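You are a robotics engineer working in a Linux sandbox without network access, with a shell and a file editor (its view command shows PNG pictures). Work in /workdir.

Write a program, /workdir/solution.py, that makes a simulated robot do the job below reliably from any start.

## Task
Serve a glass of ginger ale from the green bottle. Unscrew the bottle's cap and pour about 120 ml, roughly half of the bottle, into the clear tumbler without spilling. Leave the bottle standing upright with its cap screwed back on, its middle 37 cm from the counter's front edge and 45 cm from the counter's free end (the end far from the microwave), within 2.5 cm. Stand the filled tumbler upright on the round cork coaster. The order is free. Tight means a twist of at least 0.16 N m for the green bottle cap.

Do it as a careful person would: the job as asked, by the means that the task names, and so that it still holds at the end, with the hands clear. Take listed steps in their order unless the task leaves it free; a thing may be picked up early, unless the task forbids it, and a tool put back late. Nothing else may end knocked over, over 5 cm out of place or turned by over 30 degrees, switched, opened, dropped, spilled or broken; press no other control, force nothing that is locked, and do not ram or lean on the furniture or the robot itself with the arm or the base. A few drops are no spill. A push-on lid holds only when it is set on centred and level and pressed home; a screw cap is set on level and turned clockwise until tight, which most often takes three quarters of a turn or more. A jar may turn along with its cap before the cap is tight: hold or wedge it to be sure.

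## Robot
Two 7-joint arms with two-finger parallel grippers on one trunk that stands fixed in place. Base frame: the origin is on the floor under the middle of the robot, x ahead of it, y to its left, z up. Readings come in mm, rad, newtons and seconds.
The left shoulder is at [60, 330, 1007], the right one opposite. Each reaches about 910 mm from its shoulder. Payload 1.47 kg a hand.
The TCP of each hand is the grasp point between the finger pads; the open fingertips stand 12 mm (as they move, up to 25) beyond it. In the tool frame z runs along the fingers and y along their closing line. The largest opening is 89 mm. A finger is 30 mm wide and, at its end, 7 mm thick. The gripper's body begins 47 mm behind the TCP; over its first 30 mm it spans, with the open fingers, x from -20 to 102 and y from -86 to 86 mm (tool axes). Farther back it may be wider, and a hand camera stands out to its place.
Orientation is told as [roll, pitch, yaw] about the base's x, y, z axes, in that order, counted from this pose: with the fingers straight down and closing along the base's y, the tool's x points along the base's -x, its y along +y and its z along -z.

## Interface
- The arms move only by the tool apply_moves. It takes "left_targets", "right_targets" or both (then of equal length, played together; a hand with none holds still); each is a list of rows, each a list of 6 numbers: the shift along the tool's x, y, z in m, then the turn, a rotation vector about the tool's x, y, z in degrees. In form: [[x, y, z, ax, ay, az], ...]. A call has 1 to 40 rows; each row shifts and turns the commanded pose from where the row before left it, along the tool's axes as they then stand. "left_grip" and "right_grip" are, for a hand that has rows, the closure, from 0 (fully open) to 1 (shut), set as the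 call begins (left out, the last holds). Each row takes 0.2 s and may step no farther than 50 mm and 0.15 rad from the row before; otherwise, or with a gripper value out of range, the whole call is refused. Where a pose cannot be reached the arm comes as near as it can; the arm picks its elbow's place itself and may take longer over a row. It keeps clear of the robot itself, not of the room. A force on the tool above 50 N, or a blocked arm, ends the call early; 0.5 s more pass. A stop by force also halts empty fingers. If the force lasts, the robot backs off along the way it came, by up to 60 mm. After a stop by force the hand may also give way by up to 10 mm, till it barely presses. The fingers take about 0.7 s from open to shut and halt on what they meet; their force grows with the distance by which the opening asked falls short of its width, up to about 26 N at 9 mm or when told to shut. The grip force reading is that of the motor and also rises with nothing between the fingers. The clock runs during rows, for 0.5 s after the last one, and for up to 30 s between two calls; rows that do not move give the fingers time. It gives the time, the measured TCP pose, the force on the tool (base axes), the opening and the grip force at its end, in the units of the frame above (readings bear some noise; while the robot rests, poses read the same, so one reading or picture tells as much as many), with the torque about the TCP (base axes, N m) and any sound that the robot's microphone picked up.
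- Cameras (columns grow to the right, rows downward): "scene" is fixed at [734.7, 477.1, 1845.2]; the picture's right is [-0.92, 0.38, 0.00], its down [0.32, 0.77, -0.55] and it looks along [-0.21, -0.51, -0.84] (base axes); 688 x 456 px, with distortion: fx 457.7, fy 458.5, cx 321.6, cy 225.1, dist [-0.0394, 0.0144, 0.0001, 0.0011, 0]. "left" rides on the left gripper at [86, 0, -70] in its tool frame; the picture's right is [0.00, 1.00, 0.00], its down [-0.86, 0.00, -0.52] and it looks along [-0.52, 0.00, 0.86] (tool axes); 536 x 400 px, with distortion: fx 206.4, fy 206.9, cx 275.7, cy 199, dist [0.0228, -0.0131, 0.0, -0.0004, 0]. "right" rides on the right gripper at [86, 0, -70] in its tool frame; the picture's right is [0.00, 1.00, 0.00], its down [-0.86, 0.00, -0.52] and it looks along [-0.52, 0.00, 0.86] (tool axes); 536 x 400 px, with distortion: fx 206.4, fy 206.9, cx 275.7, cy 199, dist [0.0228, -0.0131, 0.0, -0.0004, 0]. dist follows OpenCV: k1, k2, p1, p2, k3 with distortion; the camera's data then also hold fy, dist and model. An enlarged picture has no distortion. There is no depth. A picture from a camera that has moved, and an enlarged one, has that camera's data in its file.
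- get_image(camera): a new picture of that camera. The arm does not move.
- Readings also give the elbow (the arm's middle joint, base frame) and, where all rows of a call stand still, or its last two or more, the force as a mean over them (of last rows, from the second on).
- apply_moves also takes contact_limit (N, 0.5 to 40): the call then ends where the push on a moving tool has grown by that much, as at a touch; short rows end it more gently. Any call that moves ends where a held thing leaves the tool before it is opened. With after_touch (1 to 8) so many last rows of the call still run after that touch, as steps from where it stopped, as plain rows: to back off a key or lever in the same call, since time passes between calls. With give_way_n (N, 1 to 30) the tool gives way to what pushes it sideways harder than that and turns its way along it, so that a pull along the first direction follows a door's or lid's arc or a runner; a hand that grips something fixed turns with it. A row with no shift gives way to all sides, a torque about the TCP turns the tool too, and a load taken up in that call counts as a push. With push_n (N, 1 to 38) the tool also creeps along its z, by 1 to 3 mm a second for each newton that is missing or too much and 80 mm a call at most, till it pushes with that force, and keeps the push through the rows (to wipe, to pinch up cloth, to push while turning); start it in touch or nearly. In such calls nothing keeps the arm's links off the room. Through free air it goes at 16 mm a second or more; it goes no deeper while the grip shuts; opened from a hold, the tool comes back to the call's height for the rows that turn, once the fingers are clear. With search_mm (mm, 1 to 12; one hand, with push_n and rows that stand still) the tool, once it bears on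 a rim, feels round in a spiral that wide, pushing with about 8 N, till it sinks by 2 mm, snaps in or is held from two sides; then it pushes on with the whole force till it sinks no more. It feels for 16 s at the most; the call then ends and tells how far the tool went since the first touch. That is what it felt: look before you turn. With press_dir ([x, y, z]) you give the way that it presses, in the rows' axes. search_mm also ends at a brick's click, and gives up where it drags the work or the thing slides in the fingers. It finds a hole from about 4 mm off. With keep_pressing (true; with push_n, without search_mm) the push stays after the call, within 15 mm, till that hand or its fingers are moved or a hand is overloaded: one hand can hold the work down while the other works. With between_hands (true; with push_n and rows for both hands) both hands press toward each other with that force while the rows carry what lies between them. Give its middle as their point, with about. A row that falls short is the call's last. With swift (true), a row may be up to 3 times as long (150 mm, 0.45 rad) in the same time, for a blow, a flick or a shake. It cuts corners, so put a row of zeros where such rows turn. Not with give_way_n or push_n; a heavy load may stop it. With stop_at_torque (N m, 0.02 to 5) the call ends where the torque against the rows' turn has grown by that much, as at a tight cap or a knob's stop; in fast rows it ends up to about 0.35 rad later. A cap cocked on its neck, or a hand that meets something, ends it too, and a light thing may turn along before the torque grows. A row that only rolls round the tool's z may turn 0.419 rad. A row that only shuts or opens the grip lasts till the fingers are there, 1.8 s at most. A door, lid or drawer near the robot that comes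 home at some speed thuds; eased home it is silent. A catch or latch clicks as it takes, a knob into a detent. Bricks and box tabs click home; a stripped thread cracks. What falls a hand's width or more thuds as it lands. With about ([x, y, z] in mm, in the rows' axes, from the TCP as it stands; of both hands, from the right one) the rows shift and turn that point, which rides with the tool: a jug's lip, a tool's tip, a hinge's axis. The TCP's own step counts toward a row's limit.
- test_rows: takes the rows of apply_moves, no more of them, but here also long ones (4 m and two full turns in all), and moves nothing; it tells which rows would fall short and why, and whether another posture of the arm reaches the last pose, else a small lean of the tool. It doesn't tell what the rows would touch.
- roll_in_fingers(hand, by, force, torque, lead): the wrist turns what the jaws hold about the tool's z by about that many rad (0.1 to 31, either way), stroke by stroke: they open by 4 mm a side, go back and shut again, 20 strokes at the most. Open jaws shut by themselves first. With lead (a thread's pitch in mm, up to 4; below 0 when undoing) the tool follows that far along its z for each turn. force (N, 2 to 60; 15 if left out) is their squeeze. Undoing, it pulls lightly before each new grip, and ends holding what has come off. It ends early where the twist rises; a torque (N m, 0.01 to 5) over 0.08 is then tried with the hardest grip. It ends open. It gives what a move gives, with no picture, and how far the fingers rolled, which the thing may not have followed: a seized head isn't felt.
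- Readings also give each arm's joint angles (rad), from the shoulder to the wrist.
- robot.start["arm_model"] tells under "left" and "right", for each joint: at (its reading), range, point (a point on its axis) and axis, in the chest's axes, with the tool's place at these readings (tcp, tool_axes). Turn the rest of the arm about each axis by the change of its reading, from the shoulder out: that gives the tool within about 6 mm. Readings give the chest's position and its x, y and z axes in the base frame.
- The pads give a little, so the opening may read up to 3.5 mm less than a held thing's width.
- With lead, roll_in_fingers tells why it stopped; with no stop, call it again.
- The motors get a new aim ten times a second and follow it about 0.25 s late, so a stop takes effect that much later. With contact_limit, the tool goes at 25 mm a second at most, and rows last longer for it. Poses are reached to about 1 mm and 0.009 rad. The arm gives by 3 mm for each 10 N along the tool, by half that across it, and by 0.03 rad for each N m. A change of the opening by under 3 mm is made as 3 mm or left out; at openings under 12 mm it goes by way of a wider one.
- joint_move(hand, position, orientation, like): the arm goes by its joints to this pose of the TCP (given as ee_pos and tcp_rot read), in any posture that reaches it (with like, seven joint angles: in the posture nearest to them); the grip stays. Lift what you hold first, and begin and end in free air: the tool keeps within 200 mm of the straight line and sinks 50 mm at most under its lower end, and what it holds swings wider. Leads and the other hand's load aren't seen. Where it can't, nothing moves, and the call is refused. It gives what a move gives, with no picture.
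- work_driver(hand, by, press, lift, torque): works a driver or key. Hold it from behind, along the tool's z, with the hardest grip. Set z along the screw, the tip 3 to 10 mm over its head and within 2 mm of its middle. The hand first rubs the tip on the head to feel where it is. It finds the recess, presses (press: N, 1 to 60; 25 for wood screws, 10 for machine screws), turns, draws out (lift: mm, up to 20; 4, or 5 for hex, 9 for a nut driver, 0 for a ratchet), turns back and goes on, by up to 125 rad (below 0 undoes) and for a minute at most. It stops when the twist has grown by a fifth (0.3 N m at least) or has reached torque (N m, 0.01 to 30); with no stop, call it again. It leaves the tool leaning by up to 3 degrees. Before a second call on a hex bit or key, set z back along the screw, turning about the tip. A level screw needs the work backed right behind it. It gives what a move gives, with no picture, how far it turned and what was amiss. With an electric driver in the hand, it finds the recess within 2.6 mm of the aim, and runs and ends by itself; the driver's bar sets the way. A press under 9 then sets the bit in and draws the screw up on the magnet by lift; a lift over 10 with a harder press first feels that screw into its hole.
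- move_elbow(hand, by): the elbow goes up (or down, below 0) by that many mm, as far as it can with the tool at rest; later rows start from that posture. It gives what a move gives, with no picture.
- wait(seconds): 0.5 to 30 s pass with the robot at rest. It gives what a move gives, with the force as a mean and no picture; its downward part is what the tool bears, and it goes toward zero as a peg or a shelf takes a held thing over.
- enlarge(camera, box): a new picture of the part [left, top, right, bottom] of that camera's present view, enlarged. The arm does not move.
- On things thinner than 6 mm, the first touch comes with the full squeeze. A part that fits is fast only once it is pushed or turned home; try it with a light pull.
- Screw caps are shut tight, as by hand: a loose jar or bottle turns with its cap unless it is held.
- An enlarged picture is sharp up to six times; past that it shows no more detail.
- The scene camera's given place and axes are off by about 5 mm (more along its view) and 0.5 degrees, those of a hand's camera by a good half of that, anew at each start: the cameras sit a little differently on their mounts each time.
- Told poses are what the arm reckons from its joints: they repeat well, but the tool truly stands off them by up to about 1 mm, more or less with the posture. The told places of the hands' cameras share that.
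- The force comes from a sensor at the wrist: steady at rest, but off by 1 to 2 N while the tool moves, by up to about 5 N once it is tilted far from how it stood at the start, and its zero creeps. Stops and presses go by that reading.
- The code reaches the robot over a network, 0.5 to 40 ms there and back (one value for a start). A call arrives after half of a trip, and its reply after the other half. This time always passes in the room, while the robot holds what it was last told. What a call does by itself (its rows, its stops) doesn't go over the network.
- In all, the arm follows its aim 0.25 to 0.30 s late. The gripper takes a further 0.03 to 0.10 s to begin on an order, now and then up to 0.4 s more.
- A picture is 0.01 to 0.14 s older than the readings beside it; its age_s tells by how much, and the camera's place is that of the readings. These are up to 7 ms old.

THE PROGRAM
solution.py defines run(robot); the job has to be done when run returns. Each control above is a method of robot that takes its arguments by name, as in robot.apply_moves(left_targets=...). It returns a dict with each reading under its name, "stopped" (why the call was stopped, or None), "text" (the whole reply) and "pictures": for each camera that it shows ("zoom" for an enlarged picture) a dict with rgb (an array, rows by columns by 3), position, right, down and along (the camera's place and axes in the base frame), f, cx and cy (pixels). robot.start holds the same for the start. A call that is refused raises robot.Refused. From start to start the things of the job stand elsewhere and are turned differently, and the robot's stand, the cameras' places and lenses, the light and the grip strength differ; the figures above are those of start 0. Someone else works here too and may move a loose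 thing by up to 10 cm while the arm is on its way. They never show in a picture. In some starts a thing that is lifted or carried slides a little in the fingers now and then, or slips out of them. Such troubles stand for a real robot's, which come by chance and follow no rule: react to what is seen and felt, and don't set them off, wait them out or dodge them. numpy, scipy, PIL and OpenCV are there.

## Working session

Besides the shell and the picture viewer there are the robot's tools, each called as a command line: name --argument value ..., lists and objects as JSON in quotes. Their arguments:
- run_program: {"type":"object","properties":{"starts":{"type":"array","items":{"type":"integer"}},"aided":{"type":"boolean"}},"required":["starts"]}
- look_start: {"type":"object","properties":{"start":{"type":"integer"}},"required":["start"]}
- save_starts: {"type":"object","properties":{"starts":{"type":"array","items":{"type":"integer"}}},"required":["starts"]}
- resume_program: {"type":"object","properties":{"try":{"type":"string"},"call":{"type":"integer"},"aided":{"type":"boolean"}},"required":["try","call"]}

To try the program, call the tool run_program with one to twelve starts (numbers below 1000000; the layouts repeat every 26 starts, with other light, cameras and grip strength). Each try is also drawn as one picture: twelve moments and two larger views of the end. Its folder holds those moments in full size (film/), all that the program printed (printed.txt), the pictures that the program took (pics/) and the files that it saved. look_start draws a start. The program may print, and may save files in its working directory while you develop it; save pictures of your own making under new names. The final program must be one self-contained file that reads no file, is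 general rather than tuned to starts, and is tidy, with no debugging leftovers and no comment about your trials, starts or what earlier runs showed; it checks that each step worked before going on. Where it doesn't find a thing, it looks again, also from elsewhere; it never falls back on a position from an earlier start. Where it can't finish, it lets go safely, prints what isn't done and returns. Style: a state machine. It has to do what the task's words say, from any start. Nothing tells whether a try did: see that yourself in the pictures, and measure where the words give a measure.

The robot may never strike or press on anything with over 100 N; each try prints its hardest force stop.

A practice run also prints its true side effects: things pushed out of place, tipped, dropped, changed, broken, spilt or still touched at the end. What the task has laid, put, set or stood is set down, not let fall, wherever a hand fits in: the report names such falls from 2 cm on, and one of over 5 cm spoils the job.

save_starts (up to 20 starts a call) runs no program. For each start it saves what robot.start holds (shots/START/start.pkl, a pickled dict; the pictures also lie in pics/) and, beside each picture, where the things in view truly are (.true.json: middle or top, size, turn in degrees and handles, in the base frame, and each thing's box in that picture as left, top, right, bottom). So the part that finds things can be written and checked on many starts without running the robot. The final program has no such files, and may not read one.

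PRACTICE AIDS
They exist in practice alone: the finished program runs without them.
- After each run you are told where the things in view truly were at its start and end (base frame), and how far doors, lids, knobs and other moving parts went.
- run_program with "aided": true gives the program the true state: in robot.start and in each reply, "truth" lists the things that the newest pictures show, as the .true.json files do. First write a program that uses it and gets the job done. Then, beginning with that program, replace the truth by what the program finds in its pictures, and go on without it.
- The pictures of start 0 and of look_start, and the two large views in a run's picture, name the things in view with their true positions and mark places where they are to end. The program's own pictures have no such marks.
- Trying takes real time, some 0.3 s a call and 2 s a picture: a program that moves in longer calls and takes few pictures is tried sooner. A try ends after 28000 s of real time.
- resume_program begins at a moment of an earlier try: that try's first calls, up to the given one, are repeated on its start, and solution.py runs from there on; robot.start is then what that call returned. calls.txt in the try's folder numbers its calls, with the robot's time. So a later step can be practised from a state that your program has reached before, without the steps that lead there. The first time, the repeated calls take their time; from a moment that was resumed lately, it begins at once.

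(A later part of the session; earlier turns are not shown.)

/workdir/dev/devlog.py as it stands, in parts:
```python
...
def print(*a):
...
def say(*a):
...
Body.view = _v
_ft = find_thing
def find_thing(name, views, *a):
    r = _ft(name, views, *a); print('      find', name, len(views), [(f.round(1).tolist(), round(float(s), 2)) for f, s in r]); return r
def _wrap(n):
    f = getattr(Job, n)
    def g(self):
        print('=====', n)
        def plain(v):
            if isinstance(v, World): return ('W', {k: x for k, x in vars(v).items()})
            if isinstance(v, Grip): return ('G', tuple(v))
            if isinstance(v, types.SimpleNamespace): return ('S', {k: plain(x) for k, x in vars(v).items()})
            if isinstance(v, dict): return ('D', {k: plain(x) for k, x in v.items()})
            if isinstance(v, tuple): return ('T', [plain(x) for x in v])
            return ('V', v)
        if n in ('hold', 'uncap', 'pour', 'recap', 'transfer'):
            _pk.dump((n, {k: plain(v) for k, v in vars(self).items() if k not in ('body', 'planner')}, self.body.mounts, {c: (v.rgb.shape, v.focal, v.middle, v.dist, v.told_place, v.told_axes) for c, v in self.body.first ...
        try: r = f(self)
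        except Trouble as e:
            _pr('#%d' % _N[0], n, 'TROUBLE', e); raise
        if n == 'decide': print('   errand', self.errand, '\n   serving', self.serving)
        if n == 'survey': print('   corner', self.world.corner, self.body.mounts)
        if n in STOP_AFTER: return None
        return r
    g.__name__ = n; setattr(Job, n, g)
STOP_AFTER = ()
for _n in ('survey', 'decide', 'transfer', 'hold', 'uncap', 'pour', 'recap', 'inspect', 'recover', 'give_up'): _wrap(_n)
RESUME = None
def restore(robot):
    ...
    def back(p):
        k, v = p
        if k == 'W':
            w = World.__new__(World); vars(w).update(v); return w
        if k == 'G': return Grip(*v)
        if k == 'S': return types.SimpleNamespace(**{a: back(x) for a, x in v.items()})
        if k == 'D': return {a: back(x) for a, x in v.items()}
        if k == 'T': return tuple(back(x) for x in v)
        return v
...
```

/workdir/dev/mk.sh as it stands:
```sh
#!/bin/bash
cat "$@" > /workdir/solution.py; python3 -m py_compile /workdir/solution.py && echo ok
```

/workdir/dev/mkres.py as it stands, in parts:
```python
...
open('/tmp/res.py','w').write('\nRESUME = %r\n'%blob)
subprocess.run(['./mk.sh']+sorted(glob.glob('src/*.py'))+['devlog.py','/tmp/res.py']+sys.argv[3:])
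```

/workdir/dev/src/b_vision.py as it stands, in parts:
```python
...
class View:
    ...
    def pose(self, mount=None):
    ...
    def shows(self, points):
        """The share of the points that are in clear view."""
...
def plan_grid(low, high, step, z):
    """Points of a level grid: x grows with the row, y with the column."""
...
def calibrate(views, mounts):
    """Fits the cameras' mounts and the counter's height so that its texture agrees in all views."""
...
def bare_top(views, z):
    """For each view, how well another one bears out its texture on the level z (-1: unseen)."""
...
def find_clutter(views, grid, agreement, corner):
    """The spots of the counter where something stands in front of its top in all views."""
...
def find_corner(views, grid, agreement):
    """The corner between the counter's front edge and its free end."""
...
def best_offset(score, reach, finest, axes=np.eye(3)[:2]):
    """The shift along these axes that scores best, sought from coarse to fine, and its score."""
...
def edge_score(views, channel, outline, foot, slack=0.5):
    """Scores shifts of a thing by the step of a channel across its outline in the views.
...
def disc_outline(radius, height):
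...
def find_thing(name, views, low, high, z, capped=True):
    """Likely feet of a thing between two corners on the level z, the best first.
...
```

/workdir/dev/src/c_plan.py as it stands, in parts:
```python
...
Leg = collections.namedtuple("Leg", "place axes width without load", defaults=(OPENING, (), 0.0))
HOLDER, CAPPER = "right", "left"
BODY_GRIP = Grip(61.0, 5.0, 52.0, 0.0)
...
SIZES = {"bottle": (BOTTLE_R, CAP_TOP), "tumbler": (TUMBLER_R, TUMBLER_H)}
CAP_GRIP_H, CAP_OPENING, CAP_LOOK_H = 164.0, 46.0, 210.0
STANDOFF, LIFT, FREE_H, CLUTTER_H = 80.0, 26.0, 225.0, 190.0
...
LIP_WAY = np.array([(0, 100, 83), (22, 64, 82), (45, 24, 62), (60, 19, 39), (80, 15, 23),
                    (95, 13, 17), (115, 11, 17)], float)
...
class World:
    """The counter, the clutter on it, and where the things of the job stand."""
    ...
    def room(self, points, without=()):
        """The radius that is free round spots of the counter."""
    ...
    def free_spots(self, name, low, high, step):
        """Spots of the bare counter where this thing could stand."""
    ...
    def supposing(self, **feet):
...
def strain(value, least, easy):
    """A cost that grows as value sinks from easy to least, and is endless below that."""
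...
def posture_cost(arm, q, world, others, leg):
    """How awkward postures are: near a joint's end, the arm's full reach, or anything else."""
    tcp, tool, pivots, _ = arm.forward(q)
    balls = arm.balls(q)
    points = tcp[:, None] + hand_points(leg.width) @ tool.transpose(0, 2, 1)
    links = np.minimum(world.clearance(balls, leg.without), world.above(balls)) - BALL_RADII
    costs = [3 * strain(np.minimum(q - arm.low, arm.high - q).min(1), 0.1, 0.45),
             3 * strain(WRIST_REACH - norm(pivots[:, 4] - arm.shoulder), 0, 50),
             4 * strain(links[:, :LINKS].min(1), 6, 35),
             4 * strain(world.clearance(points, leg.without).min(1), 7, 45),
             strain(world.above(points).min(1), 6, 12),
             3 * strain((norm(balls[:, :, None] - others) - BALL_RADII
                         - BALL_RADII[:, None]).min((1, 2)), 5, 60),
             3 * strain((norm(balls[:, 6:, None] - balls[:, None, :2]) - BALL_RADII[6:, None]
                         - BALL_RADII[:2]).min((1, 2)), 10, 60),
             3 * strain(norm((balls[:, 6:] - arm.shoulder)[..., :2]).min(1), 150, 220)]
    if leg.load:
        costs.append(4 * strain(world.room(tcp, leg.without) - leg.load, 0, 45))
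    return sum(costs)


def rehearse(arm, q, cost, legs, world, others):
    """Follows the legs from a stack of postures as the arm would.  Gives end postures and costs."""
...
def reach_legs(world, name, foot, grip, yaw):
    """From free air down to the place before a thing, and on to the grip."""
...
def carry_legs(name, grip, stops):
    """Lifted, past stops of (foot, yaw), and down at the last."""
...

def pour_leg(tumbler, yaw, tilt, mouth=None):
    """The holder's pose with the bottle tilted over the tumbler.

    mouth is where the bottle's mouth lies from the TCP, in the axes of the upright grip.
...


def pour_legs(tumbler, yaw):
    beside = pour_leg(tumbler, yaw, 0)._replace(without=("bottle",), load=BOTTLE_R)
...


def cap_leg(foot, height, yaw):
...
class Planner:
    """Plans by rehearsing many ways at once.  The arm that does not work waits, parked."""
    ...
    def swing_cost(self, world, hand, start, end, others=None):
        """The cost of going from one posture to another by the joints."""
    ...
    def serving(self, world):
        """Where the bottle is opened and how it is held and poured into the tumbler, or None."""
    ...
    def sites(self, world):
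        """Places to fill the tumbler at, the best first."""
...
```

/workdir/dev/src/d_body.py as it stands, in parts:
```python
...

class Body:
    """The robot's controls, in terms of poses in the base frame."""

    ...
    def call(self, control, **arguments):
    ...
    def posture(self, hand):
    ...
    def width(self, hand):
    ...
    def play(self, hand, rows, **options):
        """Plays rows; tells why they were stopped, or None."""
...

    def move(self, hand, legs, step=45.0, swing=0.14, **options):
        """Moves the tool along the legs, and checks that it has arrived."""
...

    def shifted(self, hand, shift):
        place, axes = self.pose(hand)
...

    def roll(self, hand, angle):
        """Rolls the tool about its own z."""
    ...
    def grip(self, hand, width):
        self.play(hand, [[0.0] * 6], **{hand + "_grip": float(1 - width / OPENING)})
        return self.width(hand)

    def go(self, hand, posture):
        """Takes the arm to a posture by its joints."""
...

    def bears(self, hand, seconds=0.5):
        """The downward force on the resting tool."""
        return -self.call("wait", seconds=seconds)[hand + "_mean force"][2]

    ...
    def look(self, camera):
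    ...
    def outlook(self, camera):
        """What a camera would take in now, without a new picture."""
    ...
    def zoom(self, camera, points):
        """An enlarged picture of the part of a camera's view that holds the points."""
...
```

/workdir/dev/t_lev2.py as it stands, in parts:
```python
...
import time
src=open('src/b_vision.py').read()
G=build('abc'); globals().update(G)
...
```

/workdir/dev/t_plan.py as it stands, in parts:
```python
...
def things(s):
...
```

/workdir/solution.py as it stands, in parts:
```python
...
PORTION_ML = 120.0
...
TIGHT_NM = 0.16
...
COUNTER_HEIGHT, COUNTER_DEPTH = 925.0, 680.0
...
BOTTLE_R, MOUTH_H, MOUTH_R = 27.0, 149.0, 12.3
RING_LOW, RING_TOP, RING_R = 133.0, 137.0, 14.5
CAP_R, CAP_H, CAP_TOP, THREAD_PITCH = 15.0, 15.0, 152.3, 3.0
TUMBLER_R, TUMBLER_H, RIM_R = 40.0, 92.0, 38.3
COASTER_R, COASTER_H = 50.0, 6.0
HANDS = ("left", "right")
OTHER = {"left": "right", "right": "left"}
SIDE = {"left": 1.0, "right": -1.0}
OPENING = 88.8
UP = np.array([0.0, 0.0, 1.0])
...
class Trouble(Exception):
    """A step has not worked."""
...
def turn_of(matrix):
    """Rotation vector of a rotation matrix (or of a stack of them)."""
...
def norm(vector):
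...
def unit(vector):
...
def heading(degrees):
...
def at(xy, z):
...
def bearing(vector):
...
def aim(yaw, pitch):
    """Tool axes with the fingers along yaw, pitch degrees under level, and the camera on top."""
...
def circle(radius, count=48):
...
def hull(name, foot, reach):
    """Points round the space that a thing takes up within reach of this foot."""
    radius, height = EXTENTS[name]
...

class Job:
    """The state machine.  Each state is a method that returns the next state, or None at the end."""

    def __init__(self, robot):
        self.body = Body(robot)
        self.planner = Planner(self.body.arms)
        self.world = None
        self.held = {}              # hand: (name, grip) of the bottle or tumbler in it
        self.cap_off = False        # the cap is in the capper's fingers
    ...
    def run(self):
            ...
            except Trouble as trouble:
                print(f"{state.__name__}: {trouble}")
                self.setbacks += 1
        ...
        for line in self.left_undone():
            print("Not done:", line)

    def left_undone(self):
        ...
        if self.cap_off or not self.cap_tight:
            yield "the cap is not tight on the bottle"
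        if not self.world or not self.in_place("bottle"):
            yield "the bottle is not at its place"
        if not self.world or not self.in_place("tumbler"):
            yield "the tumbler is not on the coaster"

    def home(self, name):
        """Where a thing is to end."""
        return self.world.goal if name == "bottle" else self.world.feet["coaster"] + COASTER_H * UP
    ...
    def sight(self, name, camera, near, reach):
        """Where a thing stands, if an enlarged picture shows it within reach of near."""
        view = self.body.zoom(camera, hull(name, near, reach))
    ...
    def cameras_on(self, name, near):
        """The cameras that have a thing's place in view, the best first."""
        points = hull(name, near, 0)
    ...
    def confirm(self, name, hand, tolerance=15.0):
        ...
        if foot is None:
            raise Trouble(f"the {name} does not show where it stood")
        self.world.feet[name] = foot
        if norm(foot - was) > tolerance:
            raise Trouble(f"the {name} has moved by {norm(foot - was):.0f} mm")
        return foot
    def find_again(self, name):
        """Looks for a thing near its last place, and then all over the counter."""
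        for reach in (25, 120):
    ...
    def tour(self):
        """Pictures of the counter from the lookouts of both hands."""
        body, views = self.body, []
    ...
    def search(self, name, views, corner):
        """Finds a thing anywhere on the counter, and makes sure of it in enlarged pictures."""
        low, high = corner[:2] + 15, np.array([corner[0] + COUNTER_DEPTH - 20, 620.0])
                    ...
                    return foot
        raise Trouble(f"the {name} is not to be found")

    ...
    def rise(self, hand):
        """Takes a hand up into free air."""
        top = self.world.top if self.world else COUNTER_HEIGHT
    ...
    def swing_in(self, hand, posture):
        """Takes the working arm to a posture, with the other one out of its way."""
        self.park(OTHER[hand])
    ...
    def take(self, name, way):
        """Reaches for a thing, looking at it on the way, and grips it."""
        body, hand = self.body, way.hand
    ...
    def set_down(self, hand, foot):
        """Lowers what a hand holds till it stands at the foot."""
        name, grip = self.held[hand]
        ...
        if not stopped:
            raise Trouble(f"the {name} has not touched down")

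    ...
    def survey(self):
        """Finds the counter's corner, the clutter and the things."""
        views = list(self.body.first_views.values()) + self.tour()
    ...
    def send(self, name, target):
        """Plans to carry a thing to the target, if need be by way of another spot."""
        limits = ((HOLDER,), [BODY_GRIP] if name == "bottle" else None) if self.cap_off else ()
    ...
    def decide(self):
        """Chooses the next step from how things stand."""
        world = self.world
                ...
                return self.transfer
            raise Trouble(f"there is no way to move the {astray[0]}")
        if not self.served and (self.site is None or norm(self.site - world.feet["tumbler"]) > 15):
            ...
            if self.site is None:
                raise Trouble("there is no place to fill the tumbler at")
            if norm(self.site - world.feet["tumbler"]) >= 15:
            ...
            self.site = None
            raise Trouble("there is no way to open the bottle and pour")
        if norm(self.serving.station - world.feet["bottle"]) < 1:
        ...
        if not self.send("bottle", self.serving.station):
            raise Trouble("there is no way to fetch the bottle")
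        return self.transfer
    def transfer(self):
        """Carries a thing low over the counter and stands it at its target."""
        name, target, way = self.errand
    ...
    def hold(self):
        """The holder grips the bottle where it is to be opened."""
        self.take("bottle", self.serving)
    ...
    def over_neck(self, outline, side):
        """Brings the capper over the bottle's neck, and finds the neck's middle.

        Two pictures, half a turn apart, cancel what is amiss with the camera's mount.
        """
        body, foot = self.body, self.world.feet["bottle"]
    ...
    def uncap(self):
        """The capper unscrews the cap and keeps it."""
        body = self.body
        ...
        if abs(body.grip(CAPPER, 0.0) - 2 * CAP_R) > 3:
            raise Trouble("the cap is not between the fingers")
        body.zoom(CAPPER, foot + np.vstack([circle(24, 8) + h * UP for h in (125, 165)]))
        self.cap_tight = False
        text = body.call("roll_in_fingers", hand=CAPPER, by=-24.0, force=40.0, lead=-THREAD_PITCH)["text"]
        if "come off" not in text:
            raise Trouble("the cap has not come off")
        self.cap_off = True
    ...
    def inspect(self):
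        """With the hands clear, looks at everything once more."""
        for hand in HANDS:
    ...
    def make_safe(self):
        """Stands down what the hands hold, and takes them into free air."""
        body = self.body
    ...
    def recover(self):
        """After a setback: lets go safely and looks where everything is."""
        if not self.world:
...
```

```bash
cd /workdir/dev; cp -r src src_old; python3 - <<'E'
s=open('src/c_plan.py').read()
old=s[s.index('def pour_leg('):s.index('def pour_legs(')]
new='''def pour_leg(tumbler, yaw, tilt, slid=(0.0, 0.0)):
    """The holder's pose with the bottle tilted over the tumbler.

    slid is how far the mouth lies off its place in the upright grip: ahead, and up.
    """
    ahead = heading(yaw)
    toward = np.cross(ahead, UP)
    offset = slid[0] * ahead + (slid[1] + MOUTH_H - BODY_GRIP.height) * UP + MOUTH_R * toward
    short, over = (np.interp(tilt, LIP_WAY[:, 0], column) for column in LIP_WAY.T[1:])
    tip = turn(np.radians(tilt) * ahead)
    lip = tumbler - short * toward + (TUMBLER_H + over) * UP
    return Leg(lip - np.einsum("...ij,...j->...i", tip, offset), tip @ aim(yaw, BODY_GRIP.pitch),
               BODY_GRIP.width, ("bottle", "tumbler"))


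'''
s=s.replace(old,new)
s=s.replace('''        costs.append(4 * strain(world.room(tcp, leg.without) - leg.load, 0, 45))
''','''        costs.append(4 * strain(world.room(tcp, leg.without) - leg.load, 0, 45))
    if leg.load and "tumbler" not in leg.without:
        costs.append(4.0 * (norm((tcp - world.feet["coaster"])[:, :2]) < COASTER_R + leg.load))
''')
open('src/c_plan.py','w').write(s)
s=open('src/b_vision.py').read()
s+='''

def neck_shift(view, foot):
    """How far the open bottle's neck shows off its place, for a near eye, and the fit's score."""
    view.green = cv2.morphologyEx(view.green, cv2.MORPH_CLOSE, np.ones((15, 15)))
    outline = functools.partial(bottle_outline, capped=False, lowest=95.0)
    scale, shift = np.diag([0.4, 1.0, 1.0]), np.zeros(3)
    for reach, axes in ((36, scale[::2]), (6, scale)):
        score = edge_score([view], "green", outline, foot + shift, 1.0)
        more, best = best_offset(score, reach, 0.4, axes)
        shift = shift + more
    return shift, best
'''
open('src/b_vision.py','w').write(s)
E
cat > src/d2_gauge.py <<'E'


# ---------------------------------------------------------------------------- the drink

# What the bottle holds (ml): standing, up to a level (mm); and at rest at a tilt (degrees).
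FILLED = np.array([(91, 195), (105, 225), (110, 233), (120, 245), (130, 252), (149, 259)], float)
HOLDS = np.array([(45, 260), (56, 250), (64, 239), (68, 230), (72, 215), (76, 192), (80, 158),
                  (84, 120), (88, 82), (92, 47), (96, 19), (100, 5)], float)
DRAIN_S, ML_PER_N = 2.7, 100.0
EMPTY_N = {"bottle": 0.15, "tumbler": 2.6}

# How much may stand over the lip: no more for a calm stream, no less for one that won't dribble.
MOST_HEAD_ML, LEAST_HEAD_ML = 55.0, 18.0


class Gauge:
    """Reckons how much has left the bottle, for each amount that it may have held at first.

    What stands over the lip drains off at a rate in step with it.  The level that was seen, and
    the weight lost while the bottle rests at a tilt, tell which amount to believe in.
    """

    def __init__(self):
        self.first = np.arange(130.0, 260.0)
        self.left = self.first.copy()
        self.prior = np.ones(len(self.first))
        self.level = None
        self.rests = []
        self.clock, self.tilt = 0.0, 0.0

    def see(self, level):
        self.level = level
        if level is not None:
            self.prior = 1 + 100 * np.exp(-((self.first - np.interp(level, *FILLED.T)) / 6) ** 2)

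    def run(self, clock, tilt):
        """Lets the drink run till this time, while the bottle turns evenly to this tilt."""
        count = 20
        share = 1 - np.exp(-max(clock - self.clock, 0) / count / DRAIN_S)
        for angle in np.linspace(self.tilt, tilt, count):
            self.left -= share * np.maximum(self.left - np.interp(angle, *HOLDS.T), 0)
        self.clock, self.tilt = max(clock, self.clock), tilt

    def turn(self, start, end, tilt):
        """Notes a move of the wrist; it changes the zero of the weighing."""
        self.run(start, self.tilt)
        self.run(end, tilt)
        self.rests.append([])

    def weigh(self, clock, newtons):
        self.run(clock, self.tilt)
        self.rests[-1].append(newtons * ML_PER_N - self.left)

    def mean(self, amounts):
        misfit = sum(len(rest) * np.var(rest, 0) for rest in self.rests if rest) / 3.0 ** 2
        return np.average(amounts, weights=self.prior * np.exp((np.min(misfit) - misfit) / 2))

    @property
    def poured(self):
        return self.mean(self.first - self.left)

    def weight(self, name):
        drink = self.poured if name == "tumbler" else self.mean(self.left)
        return EMPTY_N[name] + drink / ML_PER_N

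    def next_tilt(self):
        left = self.mean(self.left)
        doubt = np.sqrt(self.mean((self.left - left) ** 2))
        head = min(MOST_HEAD_ML - doubt, PORTION_ML - self.poured + LEAST_HEAD_ML)
        return np.interp(head - left, -HOLDS[:, 1], HOLDS[:, 0])

    def full_at(self):
        """The time at which the portion is out, if the tilt stays."""
        head = self.mean(np.maximum(self.left - np.interp(self.tilt, *HOLDS.T), 0))
        owed = max(PORTION_ML - self.poured, 0)
        return self.clock - DRAIN_S * np.log(1 - owed / head) if owed < head else np.inf
E
cat > src/e_job.py <<'E'


# ---------------------------------------------------------------------------- the job

THINGS = ("bottle", "coaster", "tumbler")
EXTENTS = {**SIZES, "coaster": (COASTER_R, COASTER_H)}
Hold = collections.namedtuple("Hold", "name grip tare")

# Where the left hand looks at the counter from (place, yaw, pitch); the right one mirrors it.
LOOKOUTS = [((400, 260, 1220), -90, 90), ((480, 220, 1190), 0, 90), ((600, 240, 1180), 0, 48)]

MOVED_MM, PLACED_MM = 15.0, 13.0
ROW_S, LAG_S = 0.2, 0.25
MOST_SETBACKS, MOST_STEPS = 14, 120


def hull(name, foot, reach):
    """Points round the space that a thing takes up within reach of this foot."""
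    radius, height = EXTENTS[name]
    ring = foot + circle(radius + reach, 16)
    return np.vstack([ring, ring + height * UP])


def sleeve(foot, radius, *heights):
    return foot + np.vstack([circle(radius, 8) + h * UP for h in heights])


class Job:
    """The state machine.  Each state is a method that returns the next state, or None at the end.

    survey -> decide -> transfer -> decide
                     -> hold -> uncap -> pour -> put_back -> recap -> decide
                     -> inspect -> the end
    A step that fails raises Trouble, which leads to recover and from there to decide.
    """

    def __init__(self, robot):
        self.body = Body(robot)
        self.planner = Planner(self.body.arms)
        self.gauge = Gauge()
        self.world = None
        self.held = {}              # the Hold of each hand that has the bottle or the tumbler
        self.cap_off = False        # the cap is in the capper's fingers
        self.cap_tight = True
        self.served = False
        self.slid = np.zeros(2)     # how far the bottle's mouth lies off its place in the holder
        self.site = None            # where the tumbler is to be filled
        self.errand = None          # name, target and way of the next thing to carry
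        self.serving = None         # where the bottle is opened, and how it is poured
        self.setbacks = 0

    def run(self):
        state, steps = self.survey, 0
        while state:
            steps += 1
            try:
                state = state()
            except Trouble as trouble:
                print(f"{state.__name__}: {trouble}")
                self.setbacks += 1
                if state == self.give_up:
                    break
                state = self.put_back if state == self.pour else self.recover
            if state and (self.setbacks > MOST_SETBACKS or steps > MOST_STEPS):
                state = self.give_up
        for line in self.left_undone():
            print("Not done:", line)

    def left_undone(self):
        if not self.served:
            yield f"the pour ({self.gauge.poured:.0f} ml are in the tumbler)"
        if not self.cap_tight:
            yield "the cap is not tight on the bottle"
        if not self.world or not self.in_place("bottle"):
            yield "the bottle is not at its place"
        if not self.world or not self.in_place("tumbler"):
            yield "the tumbler is not on the coaster"

    def home(self, name):
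        """Where a thing is to end."""
        return self.world.goal if name == "bottle" else self.world.feet["coaster"] + COASTER_H * UP

    def in_place(self, name):
        return norm(self.world.feet[name] - self.home(name)) < PLACED_MM

    # ------------------------------------------------------------------------ looking

    def sight(self, name, camera, near, reach):
        """Where a thing stands, if an enlarged picture shows it within reach of near."""
        view = self.body.zoom(camera, hull(name, near, reach))
        low, high = near[:2] - reach, near[:2] + reach + 1
        foot, score = find_thing(name, [view], low, high, near[2], not self.cap_off)[0]
        if score >= 1 and name == "tumbler" and self.world:
            z = self.world.top + COASTER_H * (norm((foot - self.world.feet["coaster"])[:2]) < 45)
            if abs(z - foot[2]) > 1:
                foot, score = find_thing(name, [view], foot[:2] - 20, foot[:2] + 20, z)[0]
        return foot if score >= 1 else None

    def cameras_on(self, name, near):
        """The cameras that have a thing's place in view, the best first."""
        points = hull(name, near, 0)
        views = [self.body.outlook(camera) for camera in self.body.mounts]
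        rated = [(view.shows(points) - norm(view.place - near) / 3000, view.camera) for view in views]
        return [camera for rating, camera in sorted(rated, reverse=True) if rating > 0.2]

    def glance(self, name, camera):
        """Where a thing shows, or None.  It must not show far from where it was."""
        was = self.world.feet[name]
        for reach in (25, 120):
            foot = self.sight(name, camera, was, reach)
            if foot is not None and norm(foot - was) > MOVED_MM:
                self.world.feet[name] = foot
                raise Trouble(f"the {name} has moved by {norm(foot - was):.0f} mm")
            if foot is not None:
                return foot
        return None

    def confirm(self, name, camera):
        """Finds a thing where it was, and notes its place anew."""
        foot = self.glance(name, camera)
        if foot is None:
            raise Trouble(f"the {name} does not show where it stood")
        self.world.feet[name] = foot
        return foot

    def look_round(self, name):
        """Makes sure, before a thing is carried, that the others have not been moved."""
        for other in THINGS:
            if other != name:
                for camera in self.cameras_on(other, self.world.feet[other])[:1]:
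                    self.glance(other, camera)

    def find_again(self, name):
        """Looks for a thing near its last place, and then all over the counter."""
        for reach in (25, 120):
            for camera in self.cameras_on(name, self.world.feet[name])[:2]:
                foot = self.sight(name, camera, self.world.feet[name], reach)
                if foot is not None:
                    return foot
        return self.search(name, self.tour(), self.world.corner)

    def tour(self):
        """Pictures of the counter from the lookouts of both hands."""
        body, views = self.body, []
        for hand in HANDS:
            self.rise(hand)
            body.go(hand, self.planner.posture(hand, *LOOKOUTS[0]))
        for k, (place, yaw, pitch) in enumerate(LOOKOUTS):
            if k:
                body.move_both({hand: Leg(np.multiply(place, (1, SIDE[hand], 1)),
                                          aim(SIDE[hand] * yaw, pitch)) for hand in HANDS})
            views += [body.look(hand) for hand in HANDS]
        return views

    def search(self, name, views, corner):
        """Finds a thing anywhere on the counter, and makes sure of it in enlarged pictures."""
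        low, high = corner[:2] + 15, np.array([corner[0] + COUNTER_DEPTH - 20, 620.0])
        found = find_thing(name, views, low, high, corner[2], not self.cap_off)
        if name != "tumbler" and found[0][1] >= 1:
            return found[0][0]
        patches = plan_grid(np.maximum(low, (0, -600)) + 100, high - (150, 0), 200, corner[2])
        guesses = [(foot, 25) for foot, _ in found]
        guesses += [(spot, 110) for spot in patches.reshape(-1, 3).astype(float)]
        for near, reach in guesses:
            for camera in self.cameras_on(name, near)[:2 if reach < 50 else 1]:
                foot = self.sight(name, camera, near, reach)
                if foot is not None:
                    return foot
        raise Trouble(f"the {name} is not to be found")

    def look_at_mouth(self):
        """Sees how the open bottle lies in the holder."""
        body = self.body
        view, (place, axes) = body.look(HOLDER), body.pose(HOLDER)
        upright = aim(0.0, BODY_GRIP.pitch) @ axes.T
        view.told_place = upright @ (view.told_place - place)
        view.told_axes = upright @ view.told_axes
        shift, score = neck_shift(view, -BODY_GRIP.height * UP)
        if score < 0.3 or abs(shift[0]) > 18 or abs(shift[2]) > 28:
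            raise Trouble("the bottle has shifted in the fingers")
        self.slid = shift[::2]

    # ------------------------------------------------------------------------ handling

    def rise(self, hand):
        """Takes a hand up into free air."""
        top = self.world.top if self.world else COUNTER_HEIGHT
        short = top + FREE_H - self.body.pose(hand)[0][2]
        if short > 10:
            self.body.move(hand, [self.body.shifted(hand, short * UP)])

    def park(self, hand):
        self.rise(hand)
        self.body.go(hand, self.planner.parked[hand])

    def swing_in(self, hand, posture):
        """Takes the working arm to a posture, with the other one out of its way."""
        self.park(OTHER[hand])
        if not self.planner.swing_cost(self.world, hand, self.body.posture(hand), posture) < 5:
            self.park(hand)
        self.body.go(hand, posture)

    def take(self, name, way):
        """Reaches for a thing, looking at it on the way, and grips it."""
        body, hand = self.body, way.hand
        self.swing_in(hand, way.posture)
        foot = self.confirm(name, hand)
        body.move(hand, reach_legs(self.world, name, foot, way.grip, way.first)[1:2])
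        foot = self.confirm(name, hand)
        if way.grip == BODY_GRIP and self.gauge.level is None and not self.gauge.poured:
            self.gauge.see(liquid_level(body.zoom(hand, sleeve(foot, 32, 80, 140)), foot))
        self.held[hand] = Hold(name, way.grip, 0.0)
        body.move(hand, reach_legs(self.world, name, foot, way.grip, way.first)[2:], 10.0,
                  contact_limit=4.0)
        self.glance(name, hand)
        self.close(hand)

    def close(self, hand):
        self.held[hand] = self.held[hand]._replace(tare=self.body.bears(hand))
        self.body.grip(hand, 0.0)
        self.check_hold(hand)

    def holds(self, hand):
        return abs(self.body.width(hand) - self.held[hand].grip.width) < 4

    def check_hold(self, hand):
        if not self.holds(hand):
            raise Trouble(f"the {self.held[hand].name} is not in the {hand} hand as it should be")

    def hangs(self, hand):
        """Whether the hand, and not the counter, bears the thing's weight."""
        name, _, tare = self.held[hand]
        return self.body.bears(hand) - tare > self.gauge.weight(name) / 2

    def guard(self, hand):
        """The change of force that tells that a carried thing has sunk or met something."""
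        return float(np.clip(0.8 * self.gauge.weight(self.held[hand].name), 1.0, 1.8))

    def carry(self, hand, legs):
        """Carries a thing along the legs.  Where it has slipped down, it is gripped anew."""
        body, legs, halts = self.body, list(legs), 0
        while legs:
            start = Leg(*body.pose(hand))
            stopped = body.play(hand, body.rows(hand, legs[:1], 10.0, 0.1),
                                contact_limit=self.guard(hand))
            self.check_hold(hand)
            if not stopped:
                body.check_arrival(hand, legs[0])
            place, axes = body.pose(hand)
            if not self.hangs(hand):
                halts += 2
                self.regrip(hand)
                legs.insert(0, Leg(at(body.pose(hand)[0], legs[0].place[2]), axes))
            elif stopped:
                halts += norm(place - start.place) < 8
            else:
                del legs[0]
            if halts > 8:
                raise Trouble(f"the {self.held[hand].name} keeps slipping or meets something")

    def set_down(self, hand, foot):
        """Lowers what a hand holds till it stands at the foot."""
        body, (name, grip, _) = self.body, self.held[hand]
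        leg = Leg(foot + (grip.height - 8) * UP, body.pose(hand)[1])
        for _ in range(2):
            stopped = body.play(hand, body.rows(hand, [leg], 3.5, 0.1), contact_limit=3.5)
            self.world.feet[name] = at(body.pose(hand)[0], foot[2])
            if not self.hangs(hand):
                return
        if not stopped:
            raise Trouble(f"the {name} has not touched down")

    def stand(self, hand):
        """Sets a thing down close by where it stands flat: not on the coaster's edge."""
        body, name = self.body, self.held[hand].name
        (place, axes), coaster = body.pose(hand), self.world.feet["coaster"]
        away, clear = (place - coaster) * (1, 1, 0), COASTER_R + SIZES[name][0]
        if name == "tumbler" and norm(away) < 45:
            foot = self.home(name)
        else:
            foot = coaster + unit(away) * max(norm(away), clear)
        if norm((foot - place)[:2]) > 5:
            body.move(hand, [Leg(at(spot, place[2] + 12), axes) for spot in (place, foot)], 8.0)
        self.set_down(hand, foot)

    def regrip(self, hand):
        """Stands the held thing down, lets it settle, and grips it at the right height again."""
        body, (name, grip, _) = self.body, self.held[hand]
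        self.stand(hand)
        if body.grip(hand, min(grip.width + 20, OPENING)) < grip.width + 6:
            raise Trouble(f"the {hand} hand has not opened")
        foot = self.confirm(name, hand)
        body.move(hand, [Leg(foot + grip.height * UP, body.pose(hand)[1])], 5.0, contact_limit=4.0)
        self.close(hand)

    def let_go(self, hand):
        """Opens a hand and draws it back from the thing."""
        body = self.body
        body.grip(hand, OPENING)
        del self.held[hand]
        body.move(hand, [body.shifted(hand, -STANDOFF * body.pose(hand)[1][:, 2])], 30.0)

    def tip(self, tilts, pause=0.0, raised=0.0, **options):
        """After a pause, tilts the bottle past these angles with its lip over the tumbler."""
        body, tumbler = self.body, self.world.feet["tumbler"] + raised * UP
        legs = [pour_leg(tumbler, self.serving.yaw, tilt, self.slid) for tilt in tilts]
        rows = body.rows(HOLDER, legs, 28.0, 0.145)
        stopped = body.play(HOLDER, [STILL] * max(round(pause / ROW_S), 0) + rows, **options)
        axis = body.pose(HOLDER)[1] @ aim(0.0, BODY_GRIP.pitch).T @ UP
        end = body.now["clock"] - LAG_S
        self.gauge.turn(end - ROW_S * len(rows), end, np.degrees(np.arccos(min(axis[2], 1.0))))
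        self.check_hold(HOLDER)
        if stopped:
            raise Trouble("the bottle has sunk or met something while it was tilted")
        body.check_arrival(HOLDER, legs[-1])

    def right_bottle(self):
        """Turns a tilted bottle upright, high enough to clear the counter even if it has slid."""
        if HOLDER in self.held and self.holds(HOLDER) and self.gauge.tilt > 3:
            self.tip([tilt for tilt in (60, 45, 22, 0) if tilt < self.gauge.tilt], raised=35.0)

    def over_neck(self, outline, side):
        """Brings the capper over the bottle's neck, and finds the neck's middle.

        Two pictures, half a turn apart, cancel what is amiss with the camera's mount.
        """
        body, foot, found = self.body, self.world.feet["bottle"], []
        yaw = bearing(foot - body.arms[CAPPER].shoulder) + 90 * side
        body.move(CAPPER, [cap_leg(foot, h, yaw) for h in (FREE_H + 10, CAP_LOOK_H)],
                  **({} if self.cap_off else {CAPPER + "_grip": 1 - CAP_OPENING / OPENING}))
        for k in range(2):
            if k:
                body.roll(CAPPER, side * np.pi)
            view = body.zoom(CAPPER, sleeve(foot, 28, 125, 200))
            shift, score = best_offset(edge_score([view], "glow", outline, foot), 10, 0.1)
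            print("neck", shift, score)
            if score < 0.1:
                raise Trouble("the bottle's neck does not show")
            found.append(foot + shift)
        return np.mean(found, 0), yaw - 180 * side

    def check_cap(self):
        if abs(self.body.width(CAPPER) - 2 * CAP_R) > 3:
            raise Trouble("the cap is not between the fingers")

    def cap_gap(self):
        """How much higher the capper stands than where it grips a tight cap."""
        return self.body.pose(CAPPER)[0][2] - self.world.top - CAP_GRIP_H

    def make_safe(self):
        """Stands down what the hands hold, and takes them into free air."""
        body = self.body
        if not self.cap_off and CAPPER not in self.held and body.width(CAPPER) < OPENING - 5:
            body.grip(CAPPER, CAP_OPENING)
            self.rise(CAPPER)
            body.grip(CAPPER, OPENING)
        elif self.cap_off:
            self.rise(CAPPER)
        self.right_bottle()
        for hand in list(self.held):
            if self.holds(hand):
                self.stand(hand)
            self.let_go(hand)
        for hand in HANDS:
            self.rise(hand)

    # ------------------------------------------------------------------------ states

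    def survey(self):
        """Finds the counter's corner, the clutter and the things."""
        views = list(self.body.first_views.values()) + self.tour()
        if self.setbacks:
            views.append(self.body.look("scene"))
        top = calibrate(views, self.body.mounts)
        grid, agreement = bare_top(views, top)
        corner = find_corner(views, grid, agreement)
        feet = {name: self.search(name, views, corner) for name in THINGS}
        self.world = World(corner, find_clutter(views, grid, agreement, corner), feet)
        return self.decide

    def send(self, name, target):
        """Plans to carry a thing to the target, if need be by way of another spot."""
        limits = ((HOLDER,), [BODY_GRIP] if name == "bottle" else None) if self.cap_off else ()
        way = self.planner.transfer(self.world, name, target, *limits)
        if way:
            self.errand = (name, target, way)
            return True
        spots = self.world.free_spots(name, (480, -200), (720, 300), 80)
        foot = self.world.feet[name]
        spots = spots[(norm(spots - foot) > 90) & (norm(spots - target) > 90)]
        for spot in spots[np.argsort(norm(spots - foot) + norm(spots - target))[:6]]:
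            if self.planner.transfer(self.world.supposing(**{name: spot}), name, target, *limits):
                way = self.planner.transfer(self.world, name, spot, *limits)
                if way:
                    self.errand = (name, spot, way)
                    return True
        return False

    def decide(self):
        """Chooses the next step from how things stand."""
        world = self.world
        if self.served and self.cap_tight:
            astray = [name for name in ("tumbler", "bottle") if not self.in_place(name)]
            if not astray:
                return self.inspect
            if any(self.send(name, self.home(name)) for name in astray):
                return self.transfer
            raise Trouble(f"there is no way to move the {astray[0]}")
        if not self.served and (self.site is None
                                or norm(self.site - world.feet["tumbler"]) > MOVED_MM):
            self.site = next((site for site in self.planner.sites(world)
                              if norm(site - world.feet["tumbler"]) <= MOVED_MM
                              or self.send("tumbler", site)), None)
            if self.site is None:
                raise Trouble("there is no place to fill the tumbler at")
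            if norm(self.site - world.feet["tumbler"]) > MOVED_MM:
                return self.transfer
        self.serving = self.planner.serving(world)
        if not self.serving:
            self.site = None
            raise Trouble("there is no way to open the bottle and pour")
        if norm(self.serving.station - world.feet["bottle"]) < 1:
            return self.hold
        if not self.send("bottle", self.serving.station):
            raise Trouble("there is no way to fetch the bottle")
        return self.transfer

    def transfer(self):
        """Carries a thing low over the counter and stands it at its target."""
        name, target, way = self.errand
        hand = way.hand
        self.take(name, way)
        self.look_round(name)
        stops = [(self.world.feet[name], way.first), (way.via, (way.first + way.last) / 2),
                 (target, way.last)]
        self.carry(hand, carry_legs(name, way.grip, stops)[:-1])
        if target[2] > self.world.top + 1:
            self.confirm("coaster", hand)
            target = self.home(name)
            self.carry(hand, carry_legs(name, way.grip, [(target, way.last)])[:1])
        self.set_down(hand, target)
        self.let_go(hand)
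        self.confirm(name, hand)
        self.rise(hand)
        return self.decide

    def hold(self):
        """The holder grips the bottle where it is to be opened."""
        self.take("bottle", self.serving)
        self.serving.station = at(self.body.pose(HOLDER)[0], self.world.top)
        return self.uncap if not self.cap_off else self.recap if self.served else self.pour

    def uncap(self):
        """The capper unscrews the cap and keeps it."""
        body = self.body
        foot, yaw = self.over_neck(disc_outline(CAP_R - 0.3, CAP_TOP), 1)
        body.move(CAPPER, [cap_leg(foot, CAP_LOOK_H - 10, yaw)])
        body.move(CAPPER, [cap_leg(foot, CAP_GRIP_H, yaw)], 5.0, contact_limit=5.0)
        body.grip(CAPPER, 0.0)
        self.check_cap()
        self.cap_tight = False
        body.call("roll_in_fingers", hand=CAPPER, by=-24.0, force=40.0, lead=-THREAD_PITCH)
        if "come off" not in (body.now["stopped"] or ""):
            raise Trouble("the cap has not come off")
        body.move(CAPPER, [body.shifted(CAPPER, 15 * UP)], 5.0, contact_limit=5.0)
        self.cap_off = True
        self.park(CAPPER)
        self.check_cap()
        return self.recap if self.served else self.pour

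    def pour(self):
        """Takes the open bottle to the tumbler and pours, tilting it by steps."""
        body, plan, gauge = self.body, self.serving, self.gauge
        self.look_round("bottle")
        self.carry(HOLDER, carry_legs("bottle", BODY_GRIP, [(plan.station, plan.first)])[:1]
                   + [pour_leg(self.world.feet["tumbler"], plan.yaw, 0)])
        self.confirm("tumbler", HOLDER)
        self.look_at_mouth()
        self.tip([22, 45], contact_limit=self.guard(HOLDER))
        self.glance("tumbler", HOLDER)
        self.look_at_mouth()
        self.tip([55])
        while not self.served:
            if gauge.tilt > HOLDS[-1, 0] - 2:
                raise Trouble("the bottle has run dry")
            self.tip([max(gauge.next_tilt(), gauge.tilt + 1)])
            for _ in range(3):
                if gauge.full_at() < body.now["clock"] + 1.3:
                    break
                weight = body.bears(HOLDER)
                gauge.weigh(body.now["clock"] - 0.5, weight)
            self.served = gauge.full_at() < body.now["clock"] + 1.3
        self.tip([60, 45], pause=gauge.full_at() - body.now["clock"] - LAG_S)
        self.tip([22, 0], contact_limit=self.guard(HOLDER))
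        return self.put_back

    def put_back(self):
        """Stands the open bottle where it was opened."""
        plan = self.serving
        self.check_hold(HOLDER)
        self.right_bottle()
        if norm(self.body.pose(HOLDER)[0] - plan.station - BODY_GRIP.height * UP) > 5:
            self.carry(HOLDER, carry_legs("bottle", BODY_GRIP, [(plan.station, plan.first)])[:1])
            self.regrip(HOLDER)
        return self.recap if self.served else self.recover

    def recap(self):
        """The capper feels the cap onto the neck and screws it tight; the holder lets go."""
        body = self.body
        self.check_cap()
        foot, yaw = self.over_neck(disc_outline(RING_R, RING_TOP - 1), -1)
        body.move(CAPPER, [cap_leg(foot, CAP_LOOK_H - 10, yaw)])
        body.move(CAPPER, [cap_leg(foot, CAP_GRIP_H + 17, yaw)], 5.0, contact_limit=5.0)
        body.play(CAPPER, [STILL] * 2, push_n=8.0, search_mm=4.0)
        self.check_cap()
        if self.cap_gap() > 9:
            raise Trouble("the cap has not gone over the neck")
        self.cap_off = False
        body.play(CAPPER, [[0.0] * 5 + [15.0]] * 10, push_n=5.0)
        body.call("roll_in_fingers", hand=CAPPER, by=20.0, force=40.0, lead=THREAD_PITCH,
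                  torque=2 * TIGHT_NM)
        if "torque asked" not in (body.now["stopped"] or "") or self.cap_gap() > 3:
            raise Trouble("the cap has not screwed home")
        self.cap_tight = True
        body.grip(CAPPER, CAP_OPENING)
        self.rise(CAPPER)
        body.grip(CAPPER, OPENING)
        self.park(CAPPER)
        self.let_go(HOLDER)
        self.confirm("bottle", HOLDER)
        self.rise(HOLDER)
        return self.decide

    def inspect(self):
        """With the hands clear, looks at everything once more."""
        for hand in HANDS:
            self.park(hand)
        for name in THINGS:
            self.world.feet[name] = self.find_again(name)
        return None if self.in_place("bottle") and self.in_place("tumbler") else self.decide

    def recover(self):
        """After a setback: lets go safely and looks where everything is."""
        if not self.world:
            return self.survey
        self.make_safe()
        for name in THINGS:
            self.world.feet[name] = self.find_again(name)
        return self.decide

    def give_up(self):
        """Lets go of everything; a cap that is still in hand is laid on the counter."""
        body = self.body
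        self.make_safe()
        if self.cap_off:
            self.park(HOLDER)
            self.park(CAPPER)
            *legs, last = self.planner.cap_rest(self.world)
            body.move(CAPPER, legs)
            body.play(CAPPER, body.rows(CAPPER, [last], 3.5, 0.1), contact_limit=3.0)
            body.grip(CAPPER, CAP_OPENING)
            self.rise(CAPPER)


def run(robot):
    Job(robot).run()
E
python3 - <<'E'
s=open('src/c_plan.py').read()
s+='''
    def cap_rest(self, world):
        """Legs on which the capper lays the cap on a free spot of the counter."""
        spots = world.free_spots("bottle", (400, 0), (640, 480), 40)
        spots = spots[norm(spots - world.feet["bottle"]) > 100]
        yaws = bearing(spots - self.arms[CAPPER].shoulder)
        legs = [cap_leg(spots, h, yaws)._replace(without=()) for h in (FREE_H, 45.0)]
        cost = rehearse(self.arms[CAPPER], np.tile(self.parked[CAPPER], (len(spots), 1)), 0.0, legs,
                        world, self.others[CAPPER])[1]
        if not np.isfinite(cost).any():
            raise Trouble("there is no spot to lay the cap on")
        k = np.argmin(cost)
        return [cap_leg(spots[k], h, yaws[k]) for h in (FREE_H, 45.0, 15.0)]
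'''
open('src/c_plan.py','w').write(s)
s=open('src/d_body.py').read()
s=s.replace('''class Body:''','''STILL = [0.0] * 6


class Body:''')
old=s[s.index('    def move(self'):s.index('    def shifted')]
new='''    def check_arrival(self, hand, leg):
        place, axes = self.pose(hand)
        if norm(place - leg.place) > 6 or norm(turn_of(axes.T @ leg.axes)) > 0.06:
            raise Trouble(f"the {hand} hand has not arrived")

    def move(self, hand, legs, step=45.0, **options):
        """Moves the tool along the legs, and checks that it has arrived."""
        if self.play(hand, self.rows(hand, legs, step, 0.14), **options):
            raise Trouble(f"the {hand} hand was stopped on its way")
        self.check_arrival(hand, legs[-1])

    def move_both(self, legs):
        """Moves each hand along its leg, both at once."""
        rows = {hand: self.rows(hand, [leg], 48.0, 0.145) for hand, leg in legs.items()}
        count = max(map(len, rows.values()))
        self.call("apply_moves", **{hand + "_targets": (some + [STILL] * count)[:count]
                                    for hand, some in rows.items()})
        for hand, leg in legs.items():
            self.check_arrival(hand, leg)

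'''
s=s.replace(old,new).replace("self.play(hand, [[0.0] * 6], **","self.play(hand, [STILL], **")
s=s.replace('''    def bears(self, hand, seconds=0.5):
        """The downward force on the resting tool."""
        return -self.call("wait", seconds=seconds)''','''    def bears(self, hand):
        """The downward force on the resting tool."""
        return -self.call("wait", seconds=0.5)''')
open('src/d_body.py','w').write(s)
s=open('devlog.py').read()
s=s.replace("            if isinstance(v, Grip)","            if isinstance(v, Gauge): return ('U', dict(vars(v)))\n            if isinstance(v, Hold): return ('H', [plain(x) for x in v])\n            if isinstance(v, Grip)")
s=s.replace("        if k == 'G':","        if k == 'U':\n            w = Gauge(); vars(w).update(v); return w\n        if k == 'H': return Hold(*[back(x) for x in v])\n        if k == 'G':")
s=s.replace("'pour', 'recap', 'inspect'","'pour', 'put_back', 'recap', 'inspect'").replace("'pour', 'recap', 'transfer')","'pour', 'put_back', 'recap', 'transfer')")
s=s.replace("        if n in STOP_AFTER","        if n == 'pour': say('poured %.1f level %s V0 %.1f' % (self.gauge.poured, self.gauge.level, self.gauge.mean(self.gauge.first)))\n        if n in STOP_AFTER")
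s=s.replace("def _wrap(n):","""_ns = neck_shift
def neck_shift(*a):
    r = _ns(*a); print('      neck_shift', r); return r
_ll = liquid_level
def liquid_level(*a):
    r = _ll(*a); print('      level', r); return r
_gw = Gauge.weigh
def _w(self, c, n):
    _gw(self, c, n); print('      weigh tilt %.1f N %.2f poured %.1f V0 %.1f full_at %.1f' % (self.tilt, n, self.poured, self.mean(self.first), self.full_at()))
Gauge.weigh = _w
_rg = Job.regrip
def _r(self, hand):
    print('  -- regrip'); _pr('#%d' % _N[0], 'regrip', self.held[hand].name); _rg(self, hand)
Job.regrip = _r
def _wrap(n):""")
s=s.replace("_ft = find_thing","_ft = find_thing")
open('devlog.py','w').write(s)
E
mv src/d2_gauge.py src/d_gauge.py; ls src; ./mk.sh src/*.py devlog.py; python3 -m pyflakes /workdir/solution.py 2>&1 | head; cat t_plan.py
```

```text
a_head.py
b_vision.py
c_plan.py
d_body.py
d_gauge.py
e_job.py
ok
python3.13: No module named pyflakes
from load import *
globals().update(build('abc'))
def things(s):
    T={}
    for k in (s%26,s%26+26):
      for c in ['scene','left','right']:
        f=f'/workdir/shots/{k}/pics/000_{c}.true.json'
        if os.path.exists(f):
          for t in json.load(open(f))['things']: T.setdefault(t['name'],t)
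    return T
def setup(s):
    st=pickle.load(open(f'../shots/{s}/start.pkl','rb')); T=truth(s)
    arms={h:Arm(st['arm_model'][h],st['chest position'],st['chest axes']) for h in HANDS}
    grid=plan_grid(SURVEY_LOW,SURVEY_HIGH,MAP_STEP,925.); cl=grid[...,1]>620
    cl&=grid[...,0]>T['corner'][0]
    for k,t in things(s).items():
        if 'centre' in t and t['centre'][2]>925 and not any(w in k for w in ['green','tumbler','coaster']): cl|=norm(grid[...,:2]-t['centre'][:2])<27
    w=World(at(T['corner'],925),cl,{k:at(T[k],925) for k in ['bottle','tumbler','coaster']})
    return Planner(arms),w
def show(p): return None if p is None else {k:(np.round(v,1).tolist() if k!='hand' and k!='grip' else (v if k=='hand' else (v.height,v.pitch))) for k,v in vars(p).items() if k not in('via','posture')}
def sh(p): return None if p is None else '%s %s yaw %d->%d cost %.1f'%(p.hand,p.grip[:2],p.first,getattr(p,'last',getattr(p,'yaw',0)),p.cost)
if __name__=='__main__':
  for s in [int(a) for a in sys.argv[1:]] or range(26):
    P,w=setup(s); t=time.time()
    on=w.feet['coaster']+COASTER_H*UP
    site=P.sites(w)[0]; print(s,{k:v[:2].tolist() for k,v in w.feet.items()},'site',site)
    if norm(site-w.feet['tumbler'])>1: print('   tumbler',sh(P.transfer(w,'tumbler',site))); w=w.supposing(tumbler=site)
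    sv=P.serving(w)
    if sv is None: print('   !!!! no serving'); continue
    if norm(sv.station-w.feet['bottle'])>5: print('   fetch',sh(P.transfer(w,'bottle',sv.station)))
    w=w.supposing(bottle=sv.station); sv=P.serving(w)
    print('   serve',sh(sv),sv.station,sv.posture,norm(sv.station-w.feet['bottle']))
    if norm(site-on)>1: print('   tumbler',sh(P.transfer(w,'tumbler',on))); w=w.supposing(tumbler=on)
    print('   place',sh(P.transfer(w,'bottle',w.goal)),round(time.time()-t,1))
```

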